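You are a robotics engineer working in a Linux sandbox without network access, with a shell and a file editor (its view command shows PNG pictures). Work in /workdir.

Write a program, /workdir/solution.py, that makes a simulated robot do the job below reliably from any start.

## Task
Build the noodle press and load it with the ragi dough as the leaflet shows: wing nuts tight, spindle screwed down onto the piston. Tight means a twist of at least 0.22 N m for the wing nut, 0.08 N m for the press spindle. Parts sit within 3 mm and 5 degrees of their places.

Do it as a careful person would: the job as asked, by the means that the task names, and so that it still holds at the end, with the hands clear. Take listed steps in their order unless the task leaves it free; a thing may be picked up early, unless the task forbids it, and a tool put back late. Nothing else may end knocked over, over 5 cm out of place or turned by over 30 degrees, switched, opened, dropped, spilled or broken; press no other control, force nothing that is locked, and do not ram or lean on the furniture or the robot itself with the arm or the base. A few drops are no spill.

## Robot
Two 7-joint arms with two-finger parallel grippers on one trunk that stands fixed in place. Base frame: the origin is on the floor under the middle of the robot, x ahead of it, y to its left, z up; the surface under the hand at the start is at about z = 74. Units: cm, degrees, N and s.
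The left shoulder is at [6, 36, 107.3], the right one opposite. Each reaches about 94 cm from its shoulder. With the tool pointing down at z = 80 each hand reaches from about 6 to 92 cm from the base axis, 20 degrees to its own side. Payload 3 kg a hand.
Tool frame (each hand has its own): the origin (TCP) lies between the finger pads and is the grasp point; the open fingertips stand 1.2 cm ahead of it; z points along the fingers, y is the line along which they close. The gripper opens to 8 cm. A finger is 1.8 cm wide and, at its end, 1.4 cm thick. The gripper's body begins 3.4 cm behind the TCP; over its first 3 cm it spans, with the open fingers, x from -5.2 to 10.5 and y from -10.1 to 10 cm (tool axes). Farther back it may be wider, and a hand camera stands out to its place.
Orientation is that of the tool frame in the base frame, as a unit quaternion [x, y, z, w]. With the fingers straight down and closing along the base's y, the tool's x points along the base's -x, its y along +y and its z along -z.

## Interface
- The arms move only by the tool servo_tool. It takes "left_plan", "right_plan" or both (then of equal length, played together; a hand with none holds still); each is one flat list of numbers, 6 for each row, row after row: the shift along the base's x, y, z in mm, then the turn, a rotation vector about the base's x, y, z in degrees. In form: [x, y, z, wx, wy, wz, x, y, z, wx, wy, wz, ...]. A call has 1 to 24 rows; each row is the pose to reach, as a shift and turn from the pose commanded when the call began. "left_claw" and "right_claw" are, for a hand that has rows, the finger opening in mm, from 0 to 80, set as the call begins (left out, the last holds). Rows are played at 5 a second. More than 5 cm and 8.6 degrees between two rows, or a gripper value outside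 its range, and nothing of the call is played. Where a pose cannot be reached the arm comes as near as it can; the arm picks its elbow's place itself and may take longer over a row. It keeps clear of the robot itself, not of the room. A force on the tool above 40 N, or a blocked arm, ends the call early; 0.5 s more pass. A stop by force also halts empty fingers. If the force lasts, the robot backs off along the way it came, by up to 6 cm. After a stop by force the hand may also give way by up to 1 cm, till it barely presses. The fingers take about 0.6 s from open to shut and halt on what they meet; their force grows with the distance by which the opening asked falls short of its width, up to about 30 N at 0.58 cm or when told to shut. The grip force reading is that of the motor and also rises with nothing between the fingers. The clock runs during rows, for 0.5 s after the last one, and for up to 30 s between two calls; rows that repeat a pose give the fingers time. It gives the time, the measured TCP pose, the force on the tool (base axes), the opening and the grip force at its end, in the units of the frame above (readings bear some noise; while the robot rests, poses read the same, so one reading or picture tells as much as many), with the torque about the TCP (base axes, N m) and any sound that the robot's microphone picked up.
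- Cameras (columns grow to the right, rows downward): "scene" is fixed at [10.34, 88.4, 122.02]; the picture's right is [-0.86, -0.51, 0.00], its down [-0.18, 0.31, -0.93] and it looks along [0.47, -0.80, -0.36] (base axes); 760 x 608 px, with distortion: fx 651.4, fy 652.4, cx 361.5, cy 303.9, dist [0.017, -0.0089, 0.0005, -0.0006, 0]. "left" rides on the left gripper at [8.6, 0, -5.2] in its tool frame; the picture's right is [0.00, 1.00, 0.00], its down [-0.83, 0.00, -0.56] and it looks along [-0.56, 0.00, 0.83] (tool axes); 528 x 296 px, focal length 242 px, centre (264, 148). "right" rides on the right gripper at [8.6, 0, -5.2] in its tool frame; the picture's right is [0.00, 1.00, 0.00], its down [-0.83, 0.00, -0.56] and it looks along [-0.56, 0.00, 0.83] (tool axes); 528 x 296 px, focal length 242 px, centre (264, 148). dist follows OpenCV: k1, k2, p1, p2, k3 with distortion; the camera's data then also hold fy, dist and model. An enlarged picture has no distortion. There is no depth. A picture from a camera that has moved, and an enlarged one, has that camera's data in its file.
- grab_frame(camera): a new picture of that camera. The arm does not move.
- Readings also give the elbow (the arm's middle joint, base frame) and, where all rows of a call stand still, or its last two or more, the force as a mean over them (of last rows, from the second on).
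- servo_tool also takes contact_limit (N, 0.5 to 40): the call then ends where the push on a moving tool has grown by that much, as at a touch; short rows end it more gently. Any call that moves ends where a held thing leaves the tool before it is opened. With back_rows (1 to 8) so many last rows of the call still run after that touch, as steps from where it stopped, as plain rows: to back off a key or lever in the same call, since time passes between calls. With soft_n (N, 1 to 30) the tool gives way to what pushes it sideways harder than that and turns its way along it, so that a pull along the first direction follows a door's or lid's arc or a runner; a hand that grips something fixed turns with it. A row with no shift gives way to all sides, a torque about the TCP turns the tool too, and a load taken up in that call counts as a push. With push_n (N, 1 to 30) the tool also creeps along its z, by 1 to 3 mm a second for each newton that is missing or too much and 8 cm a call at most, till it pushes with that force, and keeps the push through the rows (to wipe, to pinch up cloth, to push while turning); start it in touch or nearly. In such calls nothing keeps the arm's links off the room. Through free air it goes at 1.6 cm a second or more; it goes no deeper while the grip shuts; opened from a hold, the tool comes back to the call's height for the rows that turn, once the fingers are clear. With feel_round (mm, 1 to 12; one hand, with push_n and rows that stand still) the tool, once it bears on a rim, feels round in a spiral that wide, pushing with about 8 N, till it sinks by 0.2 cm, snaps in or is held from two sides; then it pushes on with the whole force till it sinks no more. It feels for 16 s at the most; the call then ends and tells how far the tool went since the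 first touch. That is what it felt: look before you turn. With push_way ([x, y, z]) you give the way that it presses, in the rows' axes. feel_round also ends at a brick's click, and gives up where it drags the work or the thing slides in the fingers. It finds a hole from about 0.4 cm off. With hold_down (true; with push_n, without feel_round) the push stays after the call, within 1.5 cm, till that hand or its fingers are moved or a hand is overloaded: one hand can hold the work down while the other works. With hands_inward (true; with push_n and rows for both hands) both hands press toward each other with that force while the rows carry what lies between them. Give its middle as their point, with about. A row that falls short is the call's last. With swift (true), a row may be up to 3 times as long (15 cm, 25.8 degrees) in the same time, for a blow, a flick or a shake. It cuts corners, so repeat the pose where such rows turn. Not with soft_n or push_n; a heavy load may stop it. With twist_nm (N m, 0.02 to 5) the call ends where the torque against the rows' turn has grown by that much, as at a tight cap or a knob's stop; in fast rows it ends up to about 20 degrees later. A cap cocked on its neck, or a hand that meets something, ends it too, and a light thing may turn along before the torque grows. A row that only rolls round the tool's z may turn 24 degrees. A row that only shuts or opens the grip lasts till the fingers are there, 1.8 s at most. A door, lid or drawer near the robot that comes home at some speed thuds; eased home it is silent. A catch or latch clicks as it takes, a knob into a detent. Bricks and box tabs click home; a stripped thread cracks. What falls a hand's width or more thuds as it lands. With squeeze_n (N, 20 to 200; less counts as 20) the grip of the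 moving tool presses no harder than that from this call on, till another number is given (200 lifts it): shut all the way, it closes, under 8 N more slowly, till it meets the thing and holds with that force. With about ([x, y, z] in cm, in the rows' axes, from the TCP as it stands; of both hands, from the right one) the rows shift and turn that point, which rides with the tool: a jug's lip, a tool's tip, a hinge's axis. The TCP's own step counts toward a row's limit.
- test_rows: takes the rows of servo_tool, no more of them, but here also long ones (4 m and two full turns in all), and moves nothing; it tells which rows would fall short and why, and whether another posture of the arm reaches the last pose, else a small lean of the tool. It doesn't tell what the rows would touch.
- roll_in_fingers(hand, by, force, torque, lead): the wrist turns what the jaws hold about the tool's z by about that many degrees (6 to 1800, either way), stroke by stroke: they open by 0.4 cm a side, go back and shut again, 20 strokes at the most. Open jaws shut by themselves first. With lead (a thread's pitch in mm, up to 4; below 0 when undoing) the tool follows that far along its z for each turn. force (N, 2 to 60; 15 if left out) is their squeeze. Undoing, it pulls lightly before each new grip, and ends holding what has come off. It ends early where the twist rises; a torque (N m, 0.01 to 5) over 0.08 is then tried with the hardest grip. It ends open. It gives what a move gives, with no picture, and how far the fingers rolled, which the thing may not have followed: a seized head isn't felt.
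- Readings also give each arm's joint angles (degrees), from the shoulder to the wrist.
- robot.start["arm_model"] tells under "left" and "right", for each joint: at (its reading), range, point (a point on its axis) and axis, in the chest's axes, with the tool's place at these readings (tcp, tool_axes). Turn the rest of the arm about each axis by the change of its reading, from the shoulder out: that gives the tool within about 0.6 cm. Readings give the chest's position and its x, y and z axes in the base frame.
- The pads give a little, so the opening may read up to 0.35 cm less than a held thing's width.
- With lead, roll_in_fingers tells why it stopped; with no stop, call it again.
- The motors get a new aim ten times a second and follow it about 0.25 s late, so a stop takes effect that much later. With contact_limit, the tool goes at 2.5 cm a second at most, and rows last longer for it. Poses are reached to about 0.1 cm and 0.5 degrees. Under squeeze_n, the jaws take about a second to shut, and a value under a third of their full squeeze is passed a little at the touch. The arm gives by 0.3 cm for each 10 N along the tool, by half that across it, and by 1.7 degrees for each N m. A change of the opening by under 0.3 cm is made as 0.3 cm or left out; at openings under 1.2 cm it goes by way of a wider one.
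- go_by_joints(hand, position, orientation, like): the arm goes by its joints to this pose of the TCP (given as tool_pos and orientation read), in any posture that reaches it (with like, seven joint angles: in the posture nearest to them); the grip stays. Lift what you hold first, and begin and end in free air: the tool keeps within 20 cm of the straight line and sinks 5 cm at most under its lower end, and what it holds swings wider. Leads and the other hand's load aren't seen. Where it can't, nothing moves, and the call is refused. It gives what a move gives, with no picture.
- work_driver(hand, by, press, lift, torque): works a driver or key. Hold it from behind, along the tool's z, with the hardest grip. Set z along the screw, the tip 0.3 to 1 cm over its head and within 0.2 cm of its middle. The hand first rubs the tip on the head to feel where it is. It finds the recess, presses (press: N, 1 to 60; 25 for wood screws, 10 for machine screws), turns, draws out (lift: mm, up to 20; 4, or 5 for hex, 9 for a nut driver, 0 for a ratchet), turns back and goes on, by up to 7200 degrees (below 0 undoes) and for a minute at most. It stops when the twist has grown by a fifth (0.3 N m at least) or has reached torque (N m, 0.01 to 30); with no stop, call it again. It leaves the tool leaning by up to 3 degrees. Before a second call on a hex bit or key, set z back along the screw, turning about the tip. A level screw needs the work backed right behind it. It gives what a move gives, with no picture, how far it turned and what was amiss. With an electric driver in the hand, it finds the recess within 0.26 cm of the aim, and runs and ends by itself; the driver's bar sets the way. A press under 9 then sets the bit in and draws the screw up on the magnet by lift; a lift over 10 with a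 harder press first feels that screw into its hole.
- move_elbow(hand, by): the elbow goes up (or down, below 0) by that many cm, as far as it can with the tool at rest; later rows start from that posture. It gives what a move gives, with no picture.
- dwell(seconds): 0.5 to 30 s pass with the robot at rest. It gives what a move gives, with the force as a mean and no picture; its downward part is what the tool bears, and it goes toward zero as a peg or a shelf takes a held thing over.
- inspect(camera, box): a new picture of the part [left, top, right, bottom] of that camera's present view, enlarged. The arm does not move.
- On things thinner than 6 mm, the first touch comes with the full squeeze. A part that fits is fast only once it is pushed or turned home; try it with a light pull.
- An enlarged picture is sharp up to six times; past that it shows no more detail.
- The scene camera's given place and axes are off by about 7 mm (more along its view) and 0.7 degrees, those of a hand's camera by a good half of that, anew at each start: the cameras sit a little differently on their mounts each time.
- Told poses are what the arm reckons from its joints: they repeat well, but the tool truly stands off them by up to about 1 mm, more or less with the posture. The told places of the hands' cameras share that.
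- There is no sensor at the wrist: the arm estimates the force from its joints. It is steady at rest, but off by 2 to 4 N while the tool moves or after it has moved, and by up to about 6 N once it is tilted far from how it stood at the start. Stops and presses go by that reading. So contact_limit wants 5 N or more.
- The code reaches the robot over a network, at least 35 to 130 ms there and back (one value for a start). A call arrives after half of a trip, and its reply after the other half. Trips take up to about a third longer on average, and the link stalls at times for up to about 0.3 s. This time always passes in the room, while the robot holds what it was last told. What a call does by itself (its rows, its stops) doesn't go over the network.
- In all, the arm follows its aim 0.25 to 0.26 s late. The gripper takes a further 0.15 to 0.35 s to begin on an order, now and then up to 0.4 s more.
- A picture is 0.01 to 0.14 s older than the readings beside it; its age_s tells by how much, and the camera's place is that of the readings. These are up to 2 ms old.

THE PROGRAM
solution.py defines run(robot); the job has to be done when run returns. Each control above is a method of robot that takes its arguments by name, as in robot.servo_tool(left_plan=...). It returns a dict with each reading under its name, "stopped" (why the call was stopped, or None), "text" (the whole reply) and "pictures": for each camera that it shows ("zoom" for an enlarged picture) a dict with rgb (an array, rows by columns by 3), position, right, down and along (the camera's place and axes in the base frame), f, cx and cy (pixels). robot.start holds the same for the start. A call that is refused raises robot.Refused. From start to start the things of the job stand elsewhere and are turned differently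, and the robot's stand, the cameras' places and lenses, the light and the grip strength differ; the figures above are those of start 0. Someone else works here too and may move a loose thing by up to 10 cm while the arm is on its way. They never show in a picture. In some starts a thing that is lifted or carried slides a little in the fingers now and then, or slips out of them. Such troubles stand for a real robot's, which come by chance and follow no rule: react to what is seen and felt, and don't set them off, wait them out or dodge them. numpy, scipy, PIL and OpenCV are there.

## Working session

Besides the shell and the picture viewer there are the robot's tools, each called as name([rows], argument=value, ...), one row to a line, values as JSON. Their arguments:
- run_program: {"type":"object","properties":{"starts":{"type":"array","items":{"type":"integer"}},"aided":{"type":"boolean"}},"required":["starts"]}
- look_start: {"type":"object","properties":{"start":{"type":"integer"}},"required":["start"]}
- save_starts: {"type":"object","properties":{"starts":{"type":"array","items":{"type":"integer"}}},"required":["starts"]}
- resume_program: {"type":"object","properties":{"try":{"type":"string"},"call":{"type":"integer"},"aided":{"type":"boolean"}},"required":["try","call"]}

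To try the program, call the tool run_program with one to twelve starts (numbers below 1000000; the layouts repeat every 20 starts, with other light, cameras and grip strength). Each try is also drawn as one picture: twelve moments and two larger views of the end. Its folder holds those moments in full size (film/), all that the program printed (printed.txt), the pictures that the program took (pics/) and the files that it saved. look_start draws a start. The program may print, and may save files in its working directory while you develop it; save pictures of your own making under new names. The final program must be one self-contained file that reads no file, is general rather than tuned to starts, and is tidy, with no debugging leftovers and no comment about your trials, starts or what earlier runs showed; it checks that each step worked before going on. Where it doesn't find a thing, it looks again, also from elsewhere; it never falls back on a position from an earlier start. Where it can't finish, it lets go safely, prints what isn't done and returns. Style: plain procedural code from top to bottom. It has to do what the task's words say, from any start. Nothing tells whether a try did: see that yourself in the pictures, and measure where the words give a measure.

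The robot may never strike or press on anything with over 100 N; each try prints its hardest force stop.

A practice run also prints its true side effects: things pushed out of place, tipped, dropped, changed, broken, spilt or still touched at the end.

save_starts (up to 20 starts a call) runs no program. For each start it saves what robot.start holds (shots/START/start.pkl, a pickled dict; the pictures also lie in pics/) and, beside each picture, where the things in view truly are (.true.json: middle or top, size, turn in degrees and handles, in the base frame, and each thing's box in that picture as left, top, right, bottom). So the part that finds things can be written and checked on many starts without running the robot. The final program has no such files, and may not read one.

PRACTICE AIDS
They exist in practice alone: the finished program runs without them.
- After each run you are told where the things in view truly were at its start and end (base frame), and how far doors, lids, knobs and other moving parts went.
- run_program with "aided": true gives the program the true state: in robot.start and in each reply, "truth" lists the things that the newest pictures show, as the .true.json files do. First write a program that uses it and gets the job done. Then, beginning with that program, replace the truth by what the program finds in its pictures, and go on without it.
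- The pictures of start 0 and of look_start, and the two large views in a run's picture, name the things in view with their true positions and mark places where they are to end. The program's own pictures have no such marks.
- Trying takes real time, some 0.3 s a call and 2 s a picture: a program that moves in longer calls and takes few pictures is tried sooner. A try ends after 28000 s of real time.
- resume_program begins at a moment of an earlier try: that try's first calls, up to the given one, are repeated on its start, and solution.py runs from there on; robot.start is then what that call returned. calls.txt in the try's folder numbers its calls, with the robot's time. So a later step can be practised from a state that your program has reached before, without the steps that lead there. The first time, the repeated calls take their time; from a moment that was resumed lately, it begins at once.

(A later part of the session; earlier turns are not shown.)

```bash
cd /workdir && cat src/h_steps.py | head -420
```

```text
# ---------------------------------------------------------------- finding parts again

def close_up(hand, kind, pose):
    return photograph(hand, middle_of(kind, pose), 2 * SHAPES[kind]["radius"] + 2)


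def views_of(point, away, angles):
    """Pictures of a point from these (yaw, slant) angles, each by a hand that gets there, the working one first."""
    for yaw, slant in angles:
        for hand in sorted(HANDS, key=lambda hand: hand != state["working"]):
            pose = viewpoint(point, away, heading(point - SHOULDERS[hand]) + yaw, slant)
            if reachable(hand, pose) and clearance(hand, pose, HAND_BODY + fingers(8), cloud_of(state["things"])) > 1.5:
                travel(hand, pose, opening=8)
                yield photograph(hand, point, 0.85 * away)
                break


def spot(thing, pictures, limits):
    """The likeliest pose of a part in pictures, with the share of its edges that were matched."""
    kind, best = thing["kind"], (0.0, None)
    others = [other for other in others_than(thing) if other["kind"] != HOLDERS.get(kind)]
    for search in (find, find_leaning):
        if best[0] < 0.7 and (search is find or len(pictures) < 8):
            found = [(share - 0.1 * sum(not differs(pose, old, 0.6, 20) for old in thing["missed"]), pose)
                     for share, pose in search(pictures, kind, others, limits) if outside(pose[:2, 3]) < 14]
            for share, pose in found[:3]: trace('spot',search.__name__,kind,middle_of(kind,pose),'lean %.0f'%lean(pose),'%.2f'%share) #D
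            best = max([best, *found], key=first)
    return best


def look_round(thing, place):
    """Looks for a part round a level place, from several sides. Gives its likeliest pose, with the share matched."""
    point = np.r_[place, state["table"]]
    pictures = list(views_of(point, 38, ((0, 12), (50, 30), (-50, 30), (0, 38))))
    return spot(thing, pictures, (place[0] - 15, place[0] + 15, place[1] - 17, place[1] + 17))


def look_for(thing):
    """Finds a part that isn't where it was: near there first, then all over the table. Says whether it did."""
    kind = thing["kind"]
    best = look_round(thing, thing["pose"][:2, 3])
    for offset in (0, 12, -12):
        if best[0] > 0.62:
            break
        share, pose = spot(thing, survey(offset), WORK_AREA)
        places = [pose[:2, 3]] if share > 0.3 else []
        for place in places + [the("base")["pose"][:2, 3]] * (offset == 0):
            if best[0] <= 0.62:
                best = max(best, look_round(thing, place), key=first)
    share, pose = best
    if share < 0.45:
        return False
    thing["pose"] = reversed_pose(kind, pose) if kind in REVERSIBLE and pose[2, 2] < -0.5 else pose
    if kind in HOLDERS and lean(pose) < 5 and abs(pose[2, 3] - state["table"] - RESTS[kind][0][0][2, 3]) < 0.25:
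        the(HOLDERS[kind])["pose"] = shift(*pose[:2, 3], state["table"])
    return True


def sight(hand, thing, reach):
    """Fits a loose part anew from where the hand is. Says whether it was there."""
    kind, known = thing["kind"], thing["pose"]
    picture = close_up(hand, kind, known)
    starts = [known, slid([picture], SHAPES[kind], known, reach)]
    pose, share = max((refined([picture], kind, start, others_than(thing), 0.25) for start in starts), key=share_of)
    trace('sight',kind,desc(inverse(known)@pose),'%.2f'%share); overlay(picture,[(SHAPES[kind],pose)],'sight '+kind) #D
    if share < 0.6 or share < 0.85 and not has_colour(picture, kind, pose):
        thing["missed"].append(known)
        return False
    if kind not in SYMMETRY:
        pose = shift(*pose[:3, 3] - known[:3, 3]) @ aligned(known, pose[:3, 2] if lean(known) > 30 else known[:3, 2])
    ray = middle_of(kind, pose) - camera(picture)[:3, 3]
    thing["pose"] = shift(*ray * (middle_of(kind, known) - middle_of(kind, pose))[2] / ray[2]) @ pose
    return True


# ---------------------------------------------------------------- carrying parts

def let_go(hand, opening, rise):
    set_fingers(hand, opening)
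    state["held"] = None
    move(hand, shift(z=rise) @ aim(hand), step=2)


def sight_held(hand):
    """Fits the held part to a new picture, as it may have slid or turned. Gives its pose and the share matched."""
    kind, grip, frame = state["held"]["kind"], state["grip"], tool(hand)
    picture = close_up(hand, kind, frame @ grip)
    form, freedom = SHAPES[kind], np.array([0.02, 0.1, 0.2, 2, 2, 2])
    if kind == "dough":
        form, freedom = PINCHED_DOUGH, freedom * [1, 0.3, 1, 0.1, 0.1, 0.1]
        grip = shift(*grip[:3, 3]) @ aligned(turn(x=180), grip[:3, 2])
    pose, share = fit([picture], form, frame @ grip, freedom, 0.4, frame, standing())
    if share < 0.8:
        slides = np.arange(0, 1.5, 0.1)[:, None] * (frame[:3, :3] @ unit(-frame[2, :3] * [1, 0, 1]))
        spins = range(-20, 21, 2) if kind in SYMMETRY else [0]
        starts = [best_shift([picture], form, frame @ turn(y=pivot) @ grip @ turn(z=spin), slides, 0.1)
                  for pivot in (0, -5, 5, -11, 11) for spin in spins]
        for start, _ in sorted(starts, key=share_of)[-4:]:
            other, more = fit([picture], form, start, freedom * [2, 1, 1, 2, 2, 2], 0.3, frame, standing())
            more -= 0.05 + 0.08 * np.linalg.norm(middle_of(kind, other) - middle_of(kind, frame @ grip))
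            if more > share:
                pose, share = other, more
    trace('held',kind,desc(inverse(frame)@pose@inverse(grip)),'%.2f'%share,'gap',gap(hand),true_error(kind,pose,frame)); overlay(picture,[(form,pose)],'held '+kind) #D
    return pose, share if kind != "dough" or has_colour(picture, kind, pose) else 0.0


def still_held(hand):
    """Looks how the part now sits in the fingers. Says whether it is still there; if not, the hand draws back."""
    thing = state["held"]
    pose, share = sight_held(hand) if gap(hand) > 0.15 else (None, 0.0)
    if pose is None or thing["kind"] == "dough" and share < 0.5:
        thing["pose"] = shift(*middle_of(thing["kind"], tool(hand) @ state["grip"])[:2] - thing["pose"][:2, 3]) @ thing["pose"]
        let_go(hand, gap(hand) + 1, 4)
        return False
    state["grip"] = inverse(tool(hand)) @ pose
    return True


def pinch(hand, width):
    """Closes on something soft in short steps, and no farther than it takes to feel it."""
    for opening in width - np.array([0.28, 0.33, 0.38]):
        for more in (0.7, 0.34, 0):
            set_fingers(hand, opening + more)
        squeezes = [command("dwell", seconds=0.5)[hand + "_finger_force"] for _ in range(4)]
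        trace('pinch',opening,gap(hand),squeezes) #D
        if np.mean(squeezes) > 0.6:
            break


def pick(hand, thing, start, width):
    """Takes a part with the tool at this pose and lifts it. Says whether it did."""
    grip = inverse(start) @ thing["pose"]
    travel(hand, shift(z=7) @ start, opening=width + PLAY)
    if not sight(hand, thing, 0.9):
        return False
    move(hand, shift(z=2.5) @ thing["pose"] @ inverse(grip), step=2, contact_limit=12)
    if not sight(hand, thing, 0.3):
        return False
    lower(hand, thing["pose"] @ inverse(grip), 0.5, (8, 12))
    if differs(tool(hand), thing["pose"] @ inverse(grip), 0.3, 3):
        trace('short',desc(grip@inverse(thing["pose"])@tool(hand)),state['reading'][hand+'_joint angles']) #D
        state["beyond"].append((hand, start))
        return False
    state.update(held=thing, grip=inverse(tool(hand)) @ thing["pose"], width=width)
    if thing["kind"] == "dough":
        pinch(hand, width)
    else:
        set_fingers(hand, 0)
    show(hand,'gripped') #D
    if not still_held(hand):
        return False
    move(hand, shift(z=3) @ aim(hand), step=1.5)
    return still_held(hand)


def carry(hand, target):
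    """Takes the held part to where the tool is at the target. Says whether it got there in the fingers."""
    for _ in range(3):
        stopped = travel(hand, target, load=apply(state["grip"], CLOUDS[state["held"]["kind"]]))
        if stopped:
            set_fingers(hand, None)
        if not still_held(hand):
            return False
        if not stopped:
            return True
    state["beyond"].append((hand, shift(z=-3) @ target))
    return False


def lined_up(seat, end):
    """The tool pose, turned much as the end pose is, that has the held part at a seat."""
    kind, grip = state["held"]["kind"], state["grip"]
    if kind in SYMMETRY:
        poses = alike(kind, seat)
    else:
        poses = [shift(*seat[:3, 3] - (end @ grip)[:3, 3]) @ aligned(end @ grip, seat[:3, 2])]
    return min((pose @ inverse(grip) for pose in poses), key=lambda pose: np.linalg.norm(rotation_vector(inverse(end) @ pose)))


def lower(hand, target, step, limits):
    """Lowers the tool to a pose, trying again more firmly after a stop. Says whether it came within 0.3 cm."""
    for limit in limits:
        if not move(hand, target, step=step, contact_limit=limit):
            break
    return tool(hand)[2, 3] < target[2, 3] + 0.3


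def wiggle(hand, goal):
    """Bears lightly on what stopped the held part and feels round the goal's axis for the way down."""
    level = tool(hand)[2, 3]
    centre = shift(z=level - 0.25 - goal[2, 3]) @ goal
    for radius in (0.06, 0.12, 0.2):
        play(hand, [shift(*point) @ centre for point in circle(radius)[::2]] + [centre])
        show(hand,'wiggle %.2f %.2f'%(radius,tool(hand)[2,3]-level)) #D
        if tool(hand)[2, 3] < level - 0.17:
            break


def thread_down(hand, bottom, entry):
    """Lowers the held part through an opening that it meets with the tool at this height. Says whether it went in."""
    inside = raised(bottom, entry - 1.6 - state["table"])
    for attempt in range(3):
        if attempt:
            show(hand,'stuck %.2f'%(tool(hand)[2,3]-entry)) #D
            wiggle(hand, bottom)
        if lower(hand, inside, 0.2, (8, 11)) and lower(hand, bottom, 0.6, (10, 14)):
            show(hand,'down %.2f'%(tool(hand)[2,3]-bottom[2,3])) #D
            return True
    return False


def into_block(hand, end):
    """Stands the held spindle in its block, with the tool turned much as the end pose is. Says whether it did."""
    block, planned = the("block"), end @ state["grip"]
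    depth = 2 * SHAPES["block"]["middle"][2] - SOCKET
    for _ in range(3):
        if not carry(hand, shift(z=depth + 1.5) @ lined_up(planned, end)):
            return False
        picture = close_up(hand, "block", block["pose"])
        block["pose"], _ = fit([picture], SHAPES["block"], block["pose"], [0.4, 0.4, 0.03, 0.03, 0.03, 0.03], 0.5,
                               blockers=[(SHAPES["spindle"], tool(hand) @ state["grip"])])
        trace('block',desc(block['pose']),_); overlay(picture,[(SHAPES['block'],block['pose'])],'block') #D
        planned = shift(*(block["pose"] - planned)[:2, 3]) @ planned
        goal = lined_up(planned, end)
        move(hand, shift(z=depth + 0.4) @ goal)
        if thread_down(hand, shift(z=0.1) @ goal, goal[2, 3] + depth):
            return True
    return False


def onto_table(hand, end):
    """Lowers the held part till it stands on the table, much as the end pose has it. Says whether it did."""
    planned = end @ state["grip"]
    if not carry(hand, shift(z=3) @ end):
        return False
    goal = lined_up(planned, end)
    move(hand, shift(z=0.6) @ goal, step=1.5, contact_limit=10)
    if state["held"]["kind"] == "dough":
        return lower(hand, goal, 0.3, (6,))
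    for limit in (6, 9):
        move(hand, shift(z=-0.7) @ goal, step=0.15, contact_limit=limit)
        if tool(hand)[2, 3] < goal[2, 3] + 0.15:
            break
    show(hand,'put %.2f'%(tool(hand)[2,3]-goal[2,3])) #D
    return tool(hand)[2, 3] < goal[2, 3] + 0.6


def set_down(hand, end):
    """Sets the held part down, much as the end pose has it, and lets it go. Says whether it did."""
    thing = state["held"]
    kind, upright = thing["kind"], lean(end @ state["grip"]) < 45
    if not (into_block if kind == "spindle" and upright else onto_table)(hand, end):
        return False
    pose = tool(hand) @ state["grip"]
    pose = stood(pose) if upright else pose
    thing["pose"] = rested(kind, pose, middle_of(kind, pose)[:2])
    let_go(hand, state["width"] + PLAY, 4)
    return True


def put_back(hand):
    """Frees a hand of the part that it still holds."""
    for _ in range(6):
        if state["held"]:
            lie = tool(hand) @ state["grip"]
            end = resting_place(hand, state["held"], state["grip"], stood(lie, 0 if lean(lie) < 45 else 90), state["width"])
            if end is not None and confirmed(hand, end):
                set_down(hand, end)


# ---------------------------------------------------------------- putting parts into the press

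def standing():
    """The shapes and poses of the press as far as it is built, as they hide what is behind them."""
    return [(BARREL_WALL if thing["kind"] == "barrel" else SHAPES[thing["kind"]], thing["pose"])
            for thing in state["things"] if "place" in thing]


def note_press(pose):
    """Takes the base, and all that is built on it, to stand at this pose."""
    level = shift(*pose[:2, 3], the("base")["pose"][2, 3]) @ turn(z=heading(pose[:3, 0]))
    for thing in state["things"]:
        if "place" in thing:
            thing["pose"] = level @ thing["place"]


def sight_press(hand, point):
    """Fits the base anew from where the hand is, most closely round a point. Gives its pose, or None if it has moved."""
    known, load = the("base")["pose"], (SHAPES[state["held"]["kind"]], tool(hand) @ state["grip"])
    pictures = [photograph(hand), photograph(hand, point, 8)]
    pose, share = fit(pictures, SHAPES["base"], known, [0.15, 0.15, 0.04, 0.03, 0.03, 0.5], 0.25,
                      blockers=[load, *standing()[1:]])
    trace('press',desc(inverse(known)@pose),'%.2f'%share) #D
    overlay(pictures[1],[(SHAPES['base'],pose),load],'press',standing()[1:]) #D
    if share < 0.4:
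        return None
    note_press(pose)
    return pose


def look_for_press():
    """Finds the base again after it may have been moved."""
    known = the("base")["pose"]
    pictures = list(views_of(known[:3, 3] + [0, 0, 6], 44, ((0, 30), (45, 35), (-45, 35))))
    starts = [sight_base(picture, slid([picture], DISC, known, 12), 1.5, 60)[0] for picture in pictures]
    pose, share = max((fit(pictures, SHAPES["base"], start, [1, 1, 1, 0.1, 0.1, 3], 0.4)
                       for start in [known, *starts]), key=share_of)
    trace('look_for_press',desc(inverse(known)@pose),'%.2f'%share) #D
    note_press(pose)


def line_up(hand, place, end):
    """Brings the held part just over its place. Gives the tool pose that seats it, or None."""
    base, rise = the("base")["pose"], ENTRY[state["held"]["kind"]] - place[2, 3]
    if not carry(hand, shift(z=rise + 1.5) @ lined_up(base @ place, end)):
        return None
    base = sight_press(hand, apply(base @ place, [0, 0, rise]))
    if base is None:
        return None
    goal = lined_up(base @ place, end)
    move(hand, shift(z=rise + 0.4) @ goal)
    trace('err',(tool(hand)-goal)[:3,3]-[0,0,rise],rotation_vector(tool(hand)@inverse(goal))) #D
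    return goal


def centre_in_mouth(hand):
    """Shifts the held part into the very middle of the barrel's mouth, so that it falls clear of the wall."""
    kind, barrel, part = state["held"]["kind"], the("barrel")["pose"] @ shift(z=6), tool(hand) @ state["grip"]
    picture = photograph(hand, barrel[:3, 3], 8)
    if kind == "die":
        part, _ = fit([picture], SHAPES[kind], part, [0.3, 0.3, 0.3, 1, 1, 1], 0.25, blockers=[(BARREL_WALL, the("barrel")["pose"])])
    seen, share = fit([picture], SHAPES["barrel"], the("barrel")["pose"], [0.3] * 6, 0.25, barrel,
                      [(SHAPES[kind], part), (SHAPES["cradle"], the("cradle")["pose"])])
    offset = (apply(seen, [0, 0, 6]) - middle_of(kind, part))[:2]
    trace('centre',kind,'part',(part-tool(hand)@state['grip'])[:3,3],'barrel',apply(seen,[0,0,6])-barrel[:3,3],'%.2f'%share,'offset',offset); overlay(picture,[(SHAPES[kind],part),(SHAPES['barrel'],seen)],'centre') #D
    goal = tool(hand)[:2, 3] + offset * (share > 0.6 and np.linalg.norm(offset) < 0.4)
    for _ in range(10):
        if np.linalg.norm(goal - tool(hand)[:2, 3]) > 0.04:
            play(hand, [shift(*0.6 * (goal - tool(hand)[:2, 3])) @ aim(hand)] * 2)
            trace('   left',goal-tool(hand)[:2,3]) #D


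def insert(hand, place, end):
    """Lowers the held part into its place and lets it go. Says whether it did."""
    kind = state["held"]["kind"]
    for _ in range(3):
        goal = line_up(hand, place, end)
        if goal is None:
            return False
        if thread_down(hand, raised(shift(z=0.05) @ goal, LOWEST.get(kind, 0)), goal[2, 3] + ENTRY[kind] - place[2, 3]):
            if kind in FILLING:
                centre_in_mouth(hand)
            let_go(hand, state["width"] + 1, state["table"] + ROD_TOP + 5 - tool(hand)[2, 3])
            return True
    return False


# ---------------------------------------------------------------- screwing parts in

# For threaded parts: the pitch, the twist to reach in N m, and how wide and how high the fingers
# go to get past the handle.
THREADS = {"wing nut": (0.125, 0.45, 5.4, 0.0), "spindle": (0.5, 0.3, 3.8, 2.2)}


def twist(hand):
    return state["reading"][hand + "_wrist_torque"][2]


def roll(hand, angle, sink, step, **options):
    """Turns the tool clockwise about its own axis while it sinks. Gives why it was stopped, or None."""
    start, count = aim(hand), int(np.ceil(abs(angle) / step))
    poses = [shift(z=-sink * t) @ start @ turn(z=angle * t) for t in np.arange(1, count + 1) / count]
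    return play(hand, poses, **options)


def start_thread(hand, place):
    """Turns the held part onto its thread until it holds against a light pull. Says whether it did."""
    kind = state["held"]["kind"]
    grip = grips(kind)[0][0]
    place = place @ turn(z=120 - wrist_turn(hand, the("base")["pose"] @ place @ grip))
    for _ in range(4):
        goal = line_up(hand, place, the("base")["pose"] @ place @ grip)
        if goal is None:
            return False
        entry = shift(z=ENTRY[kind] - place[2, 3]) @ goal
        lower(hand, shift(z=-0.4) @ entry, 0.1, (6, 8))
        show(hand,'touch %.2f'%(tool(hand)[2,3]-entry[2,3])) #D
        move(hand, shift(z=tool(hand)[2, 3] - 0.06 - goal[2, 3]) @ goal)
        for _ in range(2):
            roll(hand, 120, THREADS[kind][0] / 3, 8, twist_nm=0.6)
            show(hand,'turned %.2f'%(tool(hand)[2,3]-entry[2,3])) #D
        turned, level = aim(hand), tool(hand)[2, 3]
        move(hand, shift(z=level + 0.4 - turned[2, 3]) @ turned, step=0.1)
        show(hand,'pull %.2f'%(tool(hand)[2,3]-level)) #D
        if tool(hand)[2, 3] < level + 0.2:
            move(hand, turned)
            return True
    return False


def grip_anew(hand, kind, axis):
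    """Lets go, turns back by half a turn and grips again. Gives the twist that the open hand reads."""
    opening, lift = THREADS[kind][2:]
    set_fingers(hand, opening)
    play(hand, [pointing_down((*axis, aim(hand)[2, 3] + lift), heading(aim(hand)[:3, 1]) - 90)])
    roll(hand, -180, 0, 22.5)
    play(hand, [shift(z=-lift) @ aim(hand)] * 2)
    idle = twist(hand)
    set_fingers(hand, 0)
    return idle


def tighten(hand, wanted):
    """Turns on in small steps until the twist reads this much three times over. Says whether it did."""
    for _ in range(40):
        readings = [command("dwell", seconds=0.5)[hand + "_wrist_torque"][2] for _ in range(3)]
        trace('tighten',readings,'wanted %.2f yaw %.0f'%(wanted,wrist_turn(hand,aim(hand)))) #D
        if min(readings) > wanted:
            return True
        if wrist_turn(hand, aim(hand)) < -120:
```

```bash
cd /workdir && sed -n 420,540p src/h_steps.py; cat src/a_head.py; cat src/b_shapes.py
```

```text
        if wrist_turn(hand, aim(hand)) < -120:
            break
        roll(hand, 2.5, 0, 4)
    return False


def screw_in(hand, place):
    """Screws the held part down until it is tight and lets it go. Says whether it did."""
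    kind = state["held"]["kind"]
    pitch, wanted, opening, _ = THREADS[kind]
    if not start_thread(hand, place):
        return False
    lowest = (the("base")["pose"] @ place @ grips(kind)[0][0])[2, 3] - 0.1
    axis, idle, tight = tool(hand)[:2, 3], 0.0, False
    for _ in range(int(3 * (ENTRY[kind] - place[2, 3]) / pitch) + 4):
        if wrist_turn(hand, aim(hand)) < -60:
            idle = grip_anew(hand, kind, axis)
        before, angle, left = tool(hand)[:2, 3], wrist_turn(hand, aim(hand)) + 90, aim(hand)[2, 3] - lowest
        stopped = roll(hand, angle, min(pitch * angle / 360, left), 15 if left > 2 * pitch else 9, twist_nm=wanted + 0.1)
        show(hand,'stroke left %.2f/%.2f j7 %.0f'%(aim(hand)[2,3]-lowest,tool(hand)[2,3]-lowest,state['reading'][hand+'_joint angles'][6])) #D
        axis = (before + tool(hand)[:2, 3]) / 2
        tight = bool(stopped) and tighten(hand, idle + wanted)
        if tight:
            break
    let_go(hand, opening, 5)
    return tight


# ---------------------------------------------------------------- the job

def seated(hand, kind, place):
    """Whether a part of this kind is seen to sit in its place."""
    seat = the("base")["pose"] @ place
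    around = [(POSTS, the("base")["pose"]), *(item for item in standing()[1:] if item[0] is BARREL_WALL or kind not in FILLING)]
    for picture in chain([close_up(hand, kind, seat)], views_of(middle_of(kind, seat), 26, ((0, 3), (50, 25), (-50, 25)))):
        if kind in THREADS:
            seat = max((best_shift([picture], SHAPES[kind], seat @ turn(z=yaw), np.zeros((1, 3)), 0.15)
                        for yaw in range(0, 180, 3)), key=share_of)[0]
        pose, share = fit([picture], SHAPES[kind], seat, [0.15, 0.15, 0.1, 1, 1, 3], 0.35, blockers=around)
        trace('seated',kind,desc(inverse(seat)@pose),'%.2f'%share); overlay(picture,[(SHAPES[kind],pose)],'seated '+kind,around) #D
        if share > 0.6 and not differs(pose, seat, 0.45, 5):
            return True
    return False


def possible_moves(kind, seat):
    """Loose parts of a kind, each with a way to take it and whether that way ends at the seat. The best come first."""
    loose = [thing for thing in state["things"] if thing["kind"] == kind and "place" not in thing]
    loose.sort(key=lambda thing: -distance(thing["pose"], seat))
    for thing in loose:
        if thing["pose"][2, 2] > 0.985:
            yield thing, route(thing, seat), True
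    for thing in loose:
        yield thing, relay(thing, seat), False


def next_move(kind, seat):
    """The best of the possible moves that the arm can really make, or None."""
    for _ in range(20):
        best = next((item for item in possible_moves(kind, seat) if item[1]), None)
        if best is None or confirmed(*best[1][:3]):
            return best
    return None


def install(kind, place):
    """Gets one part of this kind into its place in the press. Says whether it did."""
    for _ in range(12):
        seat = the("base")["pose"] @ place
        best = next_move(kind, seat)
        if best is None:
            return False
        thing, (hand, start, end, width), direct = best
        picked = pick(hand, thing, start, width)
        if picked and not direct and set_down(hand, end):
            continue
        if picked and direct:
            done = screw_in(hand, place) if kind in THREADS else insert(hand, place, end)
            fell_in = not state["held"] and kind not in THREADS and distance(thing["pose"], seat) < 3
            if (done or fell_in) and seated(hand, kind, place):
                thing.update(pose=the("base")["pose"] @ place, place=place)
                return True
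            if done:
                thing["pose"] = seat
        if state["held"]:
            put_back(hand)
            if state["held"]:
                return False
            look_for_press()
        if not look_for(thing):
            return False
    return False


def withdraw():
    """Sets down what is still held and takes both hands clear."""
    if state["held"]:
        put_back(state["working"])
    if state["held"]:
        lower(state["working"], shift(z=-ROD_TOP) @ aim(state["working"]), 0.6, (6,))
        let_go(state["working"], state["width"] + PLAY, 5)
    for hand in HANDS:
        park(hand)


def run(robot):
    state.update(robot=robot, reading=robot.start, lens=robot.start["pictures"], table=74.0, things=[], aim={}, beyond=[],
                 working=None, held=None, mount={hand: np.eye(4) for hand in HANDS})
    left = list(STEPS)
    try:
        if get_to_know():
            save('known') #D
            while left and install(*left[0]):
                left.pop(0)
                save('s%02d'%(16-len(left))); trace('=====',17-len(left),left[0][0] if left else 'end') #D
    except robot.Refused as refusal:
        print("The robot refused a call:", refusal)
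    withdraw()
    print("Not done: " + ", ".join(kind for kind, _ in left) if left else "The press is built and loaded.")
"""Builds the noodle press and loads it with the dough, in the order of the leaflet.

Lengths are in cm and angles in degrees. A pose is a 4 x 4 matrix in the robot's base frame.
Parts are found by fitting the edges of their known shapes to the hand cameras' pictures.
"""
from itertools import chain, product

import cv2
import numpy as np
from scipy.ndimage import grey_erosion, maximum_filter1d, uniform_filter1d
from scipy.spatial import ConvexHull, cKDTree
from scipy.spatial.transform import Rotation

HANDS = ("left", "right")
UP = np.array([0.0, 0, 1])
state = {}


# ---------------------------------------------------------------- poses

def shift(x=0.0, y=0.0, z=0.0):
    pose = np.eye(4)
    pose[:3, 3] = x, y, z
    return pose


def turn(x=0.0, y=0.0, z=0.0):
    pose = np.eye(4)
    pose[:3, :3] = cv2.Rodrigues(np.radians([x, y, z]).astype(float))[0]
    return pose


def inverse(pose):
    return np.linalg.inv(pose)


def apply(pose, points):
    return np.asarray(points, float) @ pose[:3, :3].T + pose[:3, 3]


def rotation_vector(pose):
    return Rotation.from_matrix(pose[:3, :3]).as_rotvec(degrees=True)


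def unit(vectors):
    return vectors / (np.linalg.norm(vectors, axis=-1, keepdims=True) + 1e-12)


def first(items):
    return items[0]


def heading(vector):
    return float(np.degrees(np.arctan2(vector[1], vector[0])))


def wrap(angle, period=360.0):
    return (angle + period / 2) % period - period / 2


def distance(a, b):
    """The level distance between the origins of two poses."""
    return float(np.linalg.norm(a[:2, 3] - b[:2, 3]))


def lean(pose):
    """The angle between a pose's z axis and the vertical."""
    return float(np.degrees(np.arccos(np.clip(abs(pose[2, 2]), 0, 1))))


def aligned(pose, axis):
    """The pose, turned about its origin the shortest way until its z axis, or the opposite, is this one."""
    axis = axis * np.sign(pose[:3, 2] @ axis)
    across = np.cross(pose[:3, 2], axis)
    angle = np.degrees(np.arcsin(min(1.0, np.linalg.norm(across))))
    return shift(*pose[:3, 3]) @ turn(*unit(across) * angle) @ shift(*-pose[:3, 3]) @ pose


def pointing_down(place, yaw, tilt=0.0):
    """A tool pose. The camera looks along the yaw; a positive tilt raises it."""
    return shift(*place) @ turn(z=yaw) @ turn(y=tilt) @ np.diag([-1.0, 1, -1, 1])


# ---------------------------------------------------------------- shapes

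def solid_of(outline, profile, holes=(), at=np.eye(4), creases=(0, -1), spacing=0.15):
    """A convex solid: an anticlockwise outline, scaled at each (height, scale) of a profile.

    It is kept as face planes and as points along its edges, each with the edge's direction, the
    normals of the two faces that meet there and whether it is a crease, which shows even where
    it is no outline. Holes are (x, y, radius) and count only as edges on the two end faces.
    """
    outline = np.asarray(outline, float)
    rings = [np.c_[outline * scale, np.full(len(outline), height)] for height, scale in profile]
    walls = [unit(np.cross(np.roll(low, -1, 0) - low, high - low)) for low, high in zip(rings, rings[1:])]
    up = np.tile([0.0, 0, 1], (len(outline), 1))
    runs = []
    for i, (ring, below, above) in enumerate(zip(rings, [-up, *walls], [*walls, up])):
        faces = (above, below) if i else (below, above)
        runs.append((ring, np.roll(ring, -1, 0), *faces, i in creases or i - len(rings) in creases))
    for low, high, wall in zip(rings, rings[1:], walls):
        runs.append((low, high, np.roll(wall, 1, 0), wall, False))
    for x, y, radius in holes:
        rim = circle(radius, x, y)
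        for (height, _), side in ((profile[0], -1), (profile[-1], 1)):
            ring, face = np.c_[rim, np.full(len(rim), height)], np.tile([0.0, 0, side], (len(rim), 1))
            runs.append((ring, np.roll(ring, -1, 0), face, face, True))
    edges = []
    for starts, ends, faces, others, crease in runs:
        counts = np.maximum(1, np.round(np.linalg.norm(ends - starts, axis=1) / spacing)).astype(int)
        which = np.repeat(np.arange(len(starts)), counts)
        parts = np.concatenate([(np.arange(count) + 0.5) / count for count in counts])[:, None]
        vectors = [v[which] @ at[:3, :3].T for v in (unit(ends - starts), faces, others)]
        edges.append(np.c_[apply(at, starts[which] + (ends - starts)[which] * parts), *vectors, np.full(len(which), crease)])
    planes = np.vstack([*(np.c_[wall, -(wall * ring).sum(1)] for wall, ring in zip(walls, rings)),
                        [0, 0, 1, -profile[-1][0]], [0, 0, -1, profile[0][0]]])
    return {"edges": np.vstack(edges), "planes": planes @ inverse(at), "corners": apply(at, np.vstack(rings))}


def circle(radius, x=0.0, y=0.0):
    angles = np.linspace(0, 2 * np.pi, int(np.clip(radius * 20, 28, 72)), endpoint=False)
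    return np.c_[np.cos(angles), np.sin(angles)] * radius / np.cos(angles[1] / 2) ** 0.5 + [x, y]


def lathe(*profile, hole=0.0, **more):
    """A round solid through the given (radius, height) points."""
    first = profile[0][0]
    return solid_of(circle(first), [(z, r / first) for r, z in profile], [(0, 0, hole)] if hole else (), **more)


def drum(radius, bottom, top, **more):
    return lathe((radius, bottom), (radius, top), **more)


def slab(outline, bottom, top, **more):
    return solid_of(outline, [(bottom, 1), (top, 1)], **more)


def box(xs, ys, zs, **more):
    return slab([(xs[0], ys[0]), (xs[1], ys[0]), (xs[1], ys[1]), (xs[0], ys[1])], *zs, **more)


def gap_to(solid, points):
    """How far the points lie outside a solid; below zero inside."""
    return (points @ solid["planes"][:, :3].T + solid["planes"][:, 3]).max(1)


def shape(*solids):
    """Joins solids, leaving out the edges that lie in or on another one of them."""
    edges = []
    for solid in solids:
        own = solid["edges"]
        inward = own[:, :3] - 0.03 * own[:, 6:9] + 0.03 * own[:, 9:12]
        keep = np.ones(len(own), bool)
        for other in solids:
            if other is not solid:
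                keep &= gap_to(other, inward) > 0
        edges.append(own[keep])
    corners = np.vstack([solid["corners"] for solid in solids])
    middle = (corners.min(0) + corners.max(0)) / 2
    return {"solids": solids, "edges": np.vstack(edges), "middle": middle,
            "radius": float(np.linalg.norm(corners - middle, axis=1).max())}


def three_arms(inner):
    angles = np.linspace(-np.pi / 2, np.pi / 2, 25)
    tip = np.c_[ROD_CIRCLE + 1.3 * np.cos(angles), 1.3 * np.sin(angles)]
    outline = np.vstack([[inner, -1.3], tip, [inner, 1.3]])
    return [slab(outline, 0, PLATE, holes=[(ROD_CIRCLE, 0, 0.44)], at=turn(z=a)) for a in (0, 120, 240)]


ROD_CIRCLE = 6.8
ROD_TOP = 15.92
BASE_TOP = 1.74
LEG = 5.5
SLEEVE = 6.2
PLATE = 0.8
FLANGE = 1.15
SPINDLE_BAR = 7.55
SOCKET = 0.8
RODS = [turn(z=a) @ shift(ROD_CIRCLE) for a in (0, 120, 240)]
CRADLE = BASE_TOP + LEG
BARREL = CRADLE + PLATE - FLANGE
MOUTH = BARREL + 6.0
HEAD = CRADLE + PLATE + SLEEVE

# The steps of the leaflet: each part and its place in the frame of the press base.
STEPS = [
    ("dish", shift(z=BASE_TOP)),
    *[("leg", rod @ shift(z=BASE_TOP)) for rod in RODS],
    ("cradle", shift(z=CRADLE)),
    ("barrel", shift(z=BARREL)),
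    ("die", shift(z=BARREL + 0.3)),
    ("dough", shift(z=BARREL + 0.55)),
    ("piston", shift(z=BARREL + 3.6)),
    *[("sleeve", rod @ shift(z=CRADLE + PLATE)) for rod in RODS],
    ("head plate", shift(z=HEAD)),
    *[("wing nut", rod @ shift(z=HEAD + PLATE)) for rod in RODS],
    ("spindle", shift(z=BARREL + 6.8)),
]
FILLING = ("die", "dough", "piston")
# The height at which each part first meets the press, and the lowest to which the tool can follow it.
ENTRY = {"dish": 2.2, "barrel": CRADLE + PLATE, "spindle": HEAD + 2.0, **dict.fromkeys(FILLING, MOUTH),
         **dict.fromkeys(("leg", "cradle", "sleeve", "head plate", "wing nut"), ROD_TOP)}
LOWEST = {**dict.fromkeys(("leg", "cradle"), ROD_TOP - 3.0), **dict.fromkeys(FILLING, MOUTH + 1.35)}

WING = [(0.6, 0.35), (0.9, 0.35), (1.42, 0.48), (1.98, 1.3), (2.07, 1.55), (1.97, 2.05), (1.68, 2.19),
        (1.18, 1.97), (0.6, 0.96)]

DISC = shape(lathe((8.77, -0.04), (8.77, 1.47), (8.57, BASE_TOP), creases=()), drum(4.6, BASE_TOP, 2.18, hole=4.34))
POSTS = shape(*[lathe((0.4, BASE_TOP), (0.4, ROD_TOP - 1.05), (0.4, ROD_TOP - 0.17), (0.3, ROD_TOP),
                      at=rod, creases=(1, -1), spacing=0.25) for rod in RODS])
SHAPES = {
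    "base": shape(*DISC["solids"], *POSTS["solids"]),
    "leg": shape(drum(1.15, 0, LEG, hole=0.44)),
    "dish": shape(lathe((3.85, 0), (4.98, 2.37), hole=4.68)),
    "cradle": shape(drum(4.0, 0, PLATE, hole=2.81), *three_arms(3.5)),
    "barrel": shape(drum(2.73, 0, 6.0, hole=2.55), drum(3.21, FLANGE, 1.56)),
    "die": shape(drum(2.36, 0.07, 1.15, hole=2.21)),
    "dough": shape(lathe((1.7, 0), (1.92, 0.3), (1.92, 2.77), (1.65, 3.1), creases=())),
    "piston": shape(drum(2.34, 0.1, 0.92), drum(0.78, 0.92, 3.14)),
    "sleeve": shape(drum(0.9, 0, SLEEVE, hole=0.44)),
    "head plate": shape(drum(2.6, 0, PLATE), drum(1.7, PLATE, 2.0, hole=0.73), *three_arms(2.0)),
    "wing nut": shape(drum(0.88, 0, 1.12, hole=0.4),
                      *[slab(WING, -0.15, 0.15, at=turn(z=a) @ turn(x=90)) for a in (0, 180)]),
    "spindle": shape(drum(0.7, 0, 6.6, creases=()), drum(0.98, 6.6, 8.4),
                     drum(0.67, -4.0, 4.0, at=shift(z=SPINDLE_BAR) @ turn(y=90))),
    "saucer": shape(lathe((2.6, 0), (4.2, 0.7))),
    "pad": shape(drum(3.9, 0, 1.4)),
    "block": shape(drum(3.15, 0, 4.05, hole=0.8)),
    "leaflet": shape(box((0, 0.3), (-21, 21), (0, 29.7), at=shift(z=0.2) @ turn(y=27.5), spacing=0.6)),
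}
PINCHED_DOUGH = shape(solid_of(circle(1.92) * [1, 0.94], [(0, 0.89), (0.3, 1), (2.77, 1), (3.1, 0.86)], creases=()))
BARREL_WALL = shape(*[box((2.57, 2.73), (-0.36, 0.36), (0, 6.0), at=turn(z=a), spacing=5) for a in range(0, 360, 15)])


def middle_of(kind, pose):
    return apply(pose, SHAPES[kind]["middle"])


def filled(form):
    """Points all over the surface of a shape."""
    corners = np.vstack([solid["corners"] for solid in form["solids"]])
    cell = float(np.clip(form["radius"] / 16, 0.4, 1.0))
    axes = [np.arange(low, high + cell, cell) for low, high in zip(corners.min(0), corners.max(0))]
    grid = np.stack(np.meshgrid(*axes), -1).reshape(-1, 3)
    points = [corners, form["edges"][:, :3]]
    for solid in form["solids"]:
        gaps = grid @ solid["planes"][:, :3].T + solid["planes"][:, 3]
        near = np.abs(gaps.max(1)) < cell / 2
        faces = solid["planes"][gaps[near].argmax(1), :3]
        flat = grid[near] - faces * gaps[near].max(1)[:, None]
        points.append(flat[gap_to(solid, flat) < 0.01])
    points = np.vstack(points)
    return points[np.unique(np.round(points / 0.3), axis=0, return_index=True)[1]]


CLOUDS = {kind: filled(form) for kind, form in SHAPES.items()}


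def beam(section, low, high, axis):
    """A convex section, given in the other two axes in their turn, drawn out along the x or the y axis."""
    frame = np.eye(4)
    frame[:3, :3] = np.roll(np.eye(3), -1 - axis, 1)
    return slab(section, low, high, at=frame, spacing=5)


# The gripper without its fingers, in the tool frame: body, side box, camera, stalk, flange and plug.
HAND_BODY = [
    beam([(-11, -3.1), (-6, -2.6), (-3.4, -1.8), (-3.4, 1.8), (-6, 2.6), (-11, 3.1)], -10.2, 10.2, 1),
    box((-5.2, 0), (-1.6, 1.6), (-8.3, -4.5), spacing=5),
    box((7.9, 10.9), (-1.3, 1.3), (-8.0, -4.3), spacing=5),
    beam([(-10, 2), (-8, 2), (-5.5, 9), (-7.5, 9)], -0.7, 0.7, 1),
    box((-3.6, 3.6), (-8.8, 0), (-15.5, -11), spacing=5),
    box((-2, 2), (0, 10.5), (-13, -8), spacing=5),
    drum(4.5, -22, -11, spacing=5),
]
HAND_CORNERS = np.vstack([solid["corners"] for solid in HAND_BODY])
FINGER = [(0, -3.7), (2.6, -3.7), (2.6, -2.5), (1.4, 1.2), (0, 1.2)]


def fingers(gap, margin=0.0):
    section = np.array(FINGER) + [gap / 2, 0] + margin * np.array([(-1, 0), (1, 0), (1, 0), (1, 1), (-1, 1)])
    return [beam(side, -0.95 - margin, 0.95 + margin, 0) for side in (section, section[::-1] * [-1, 1])]
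```

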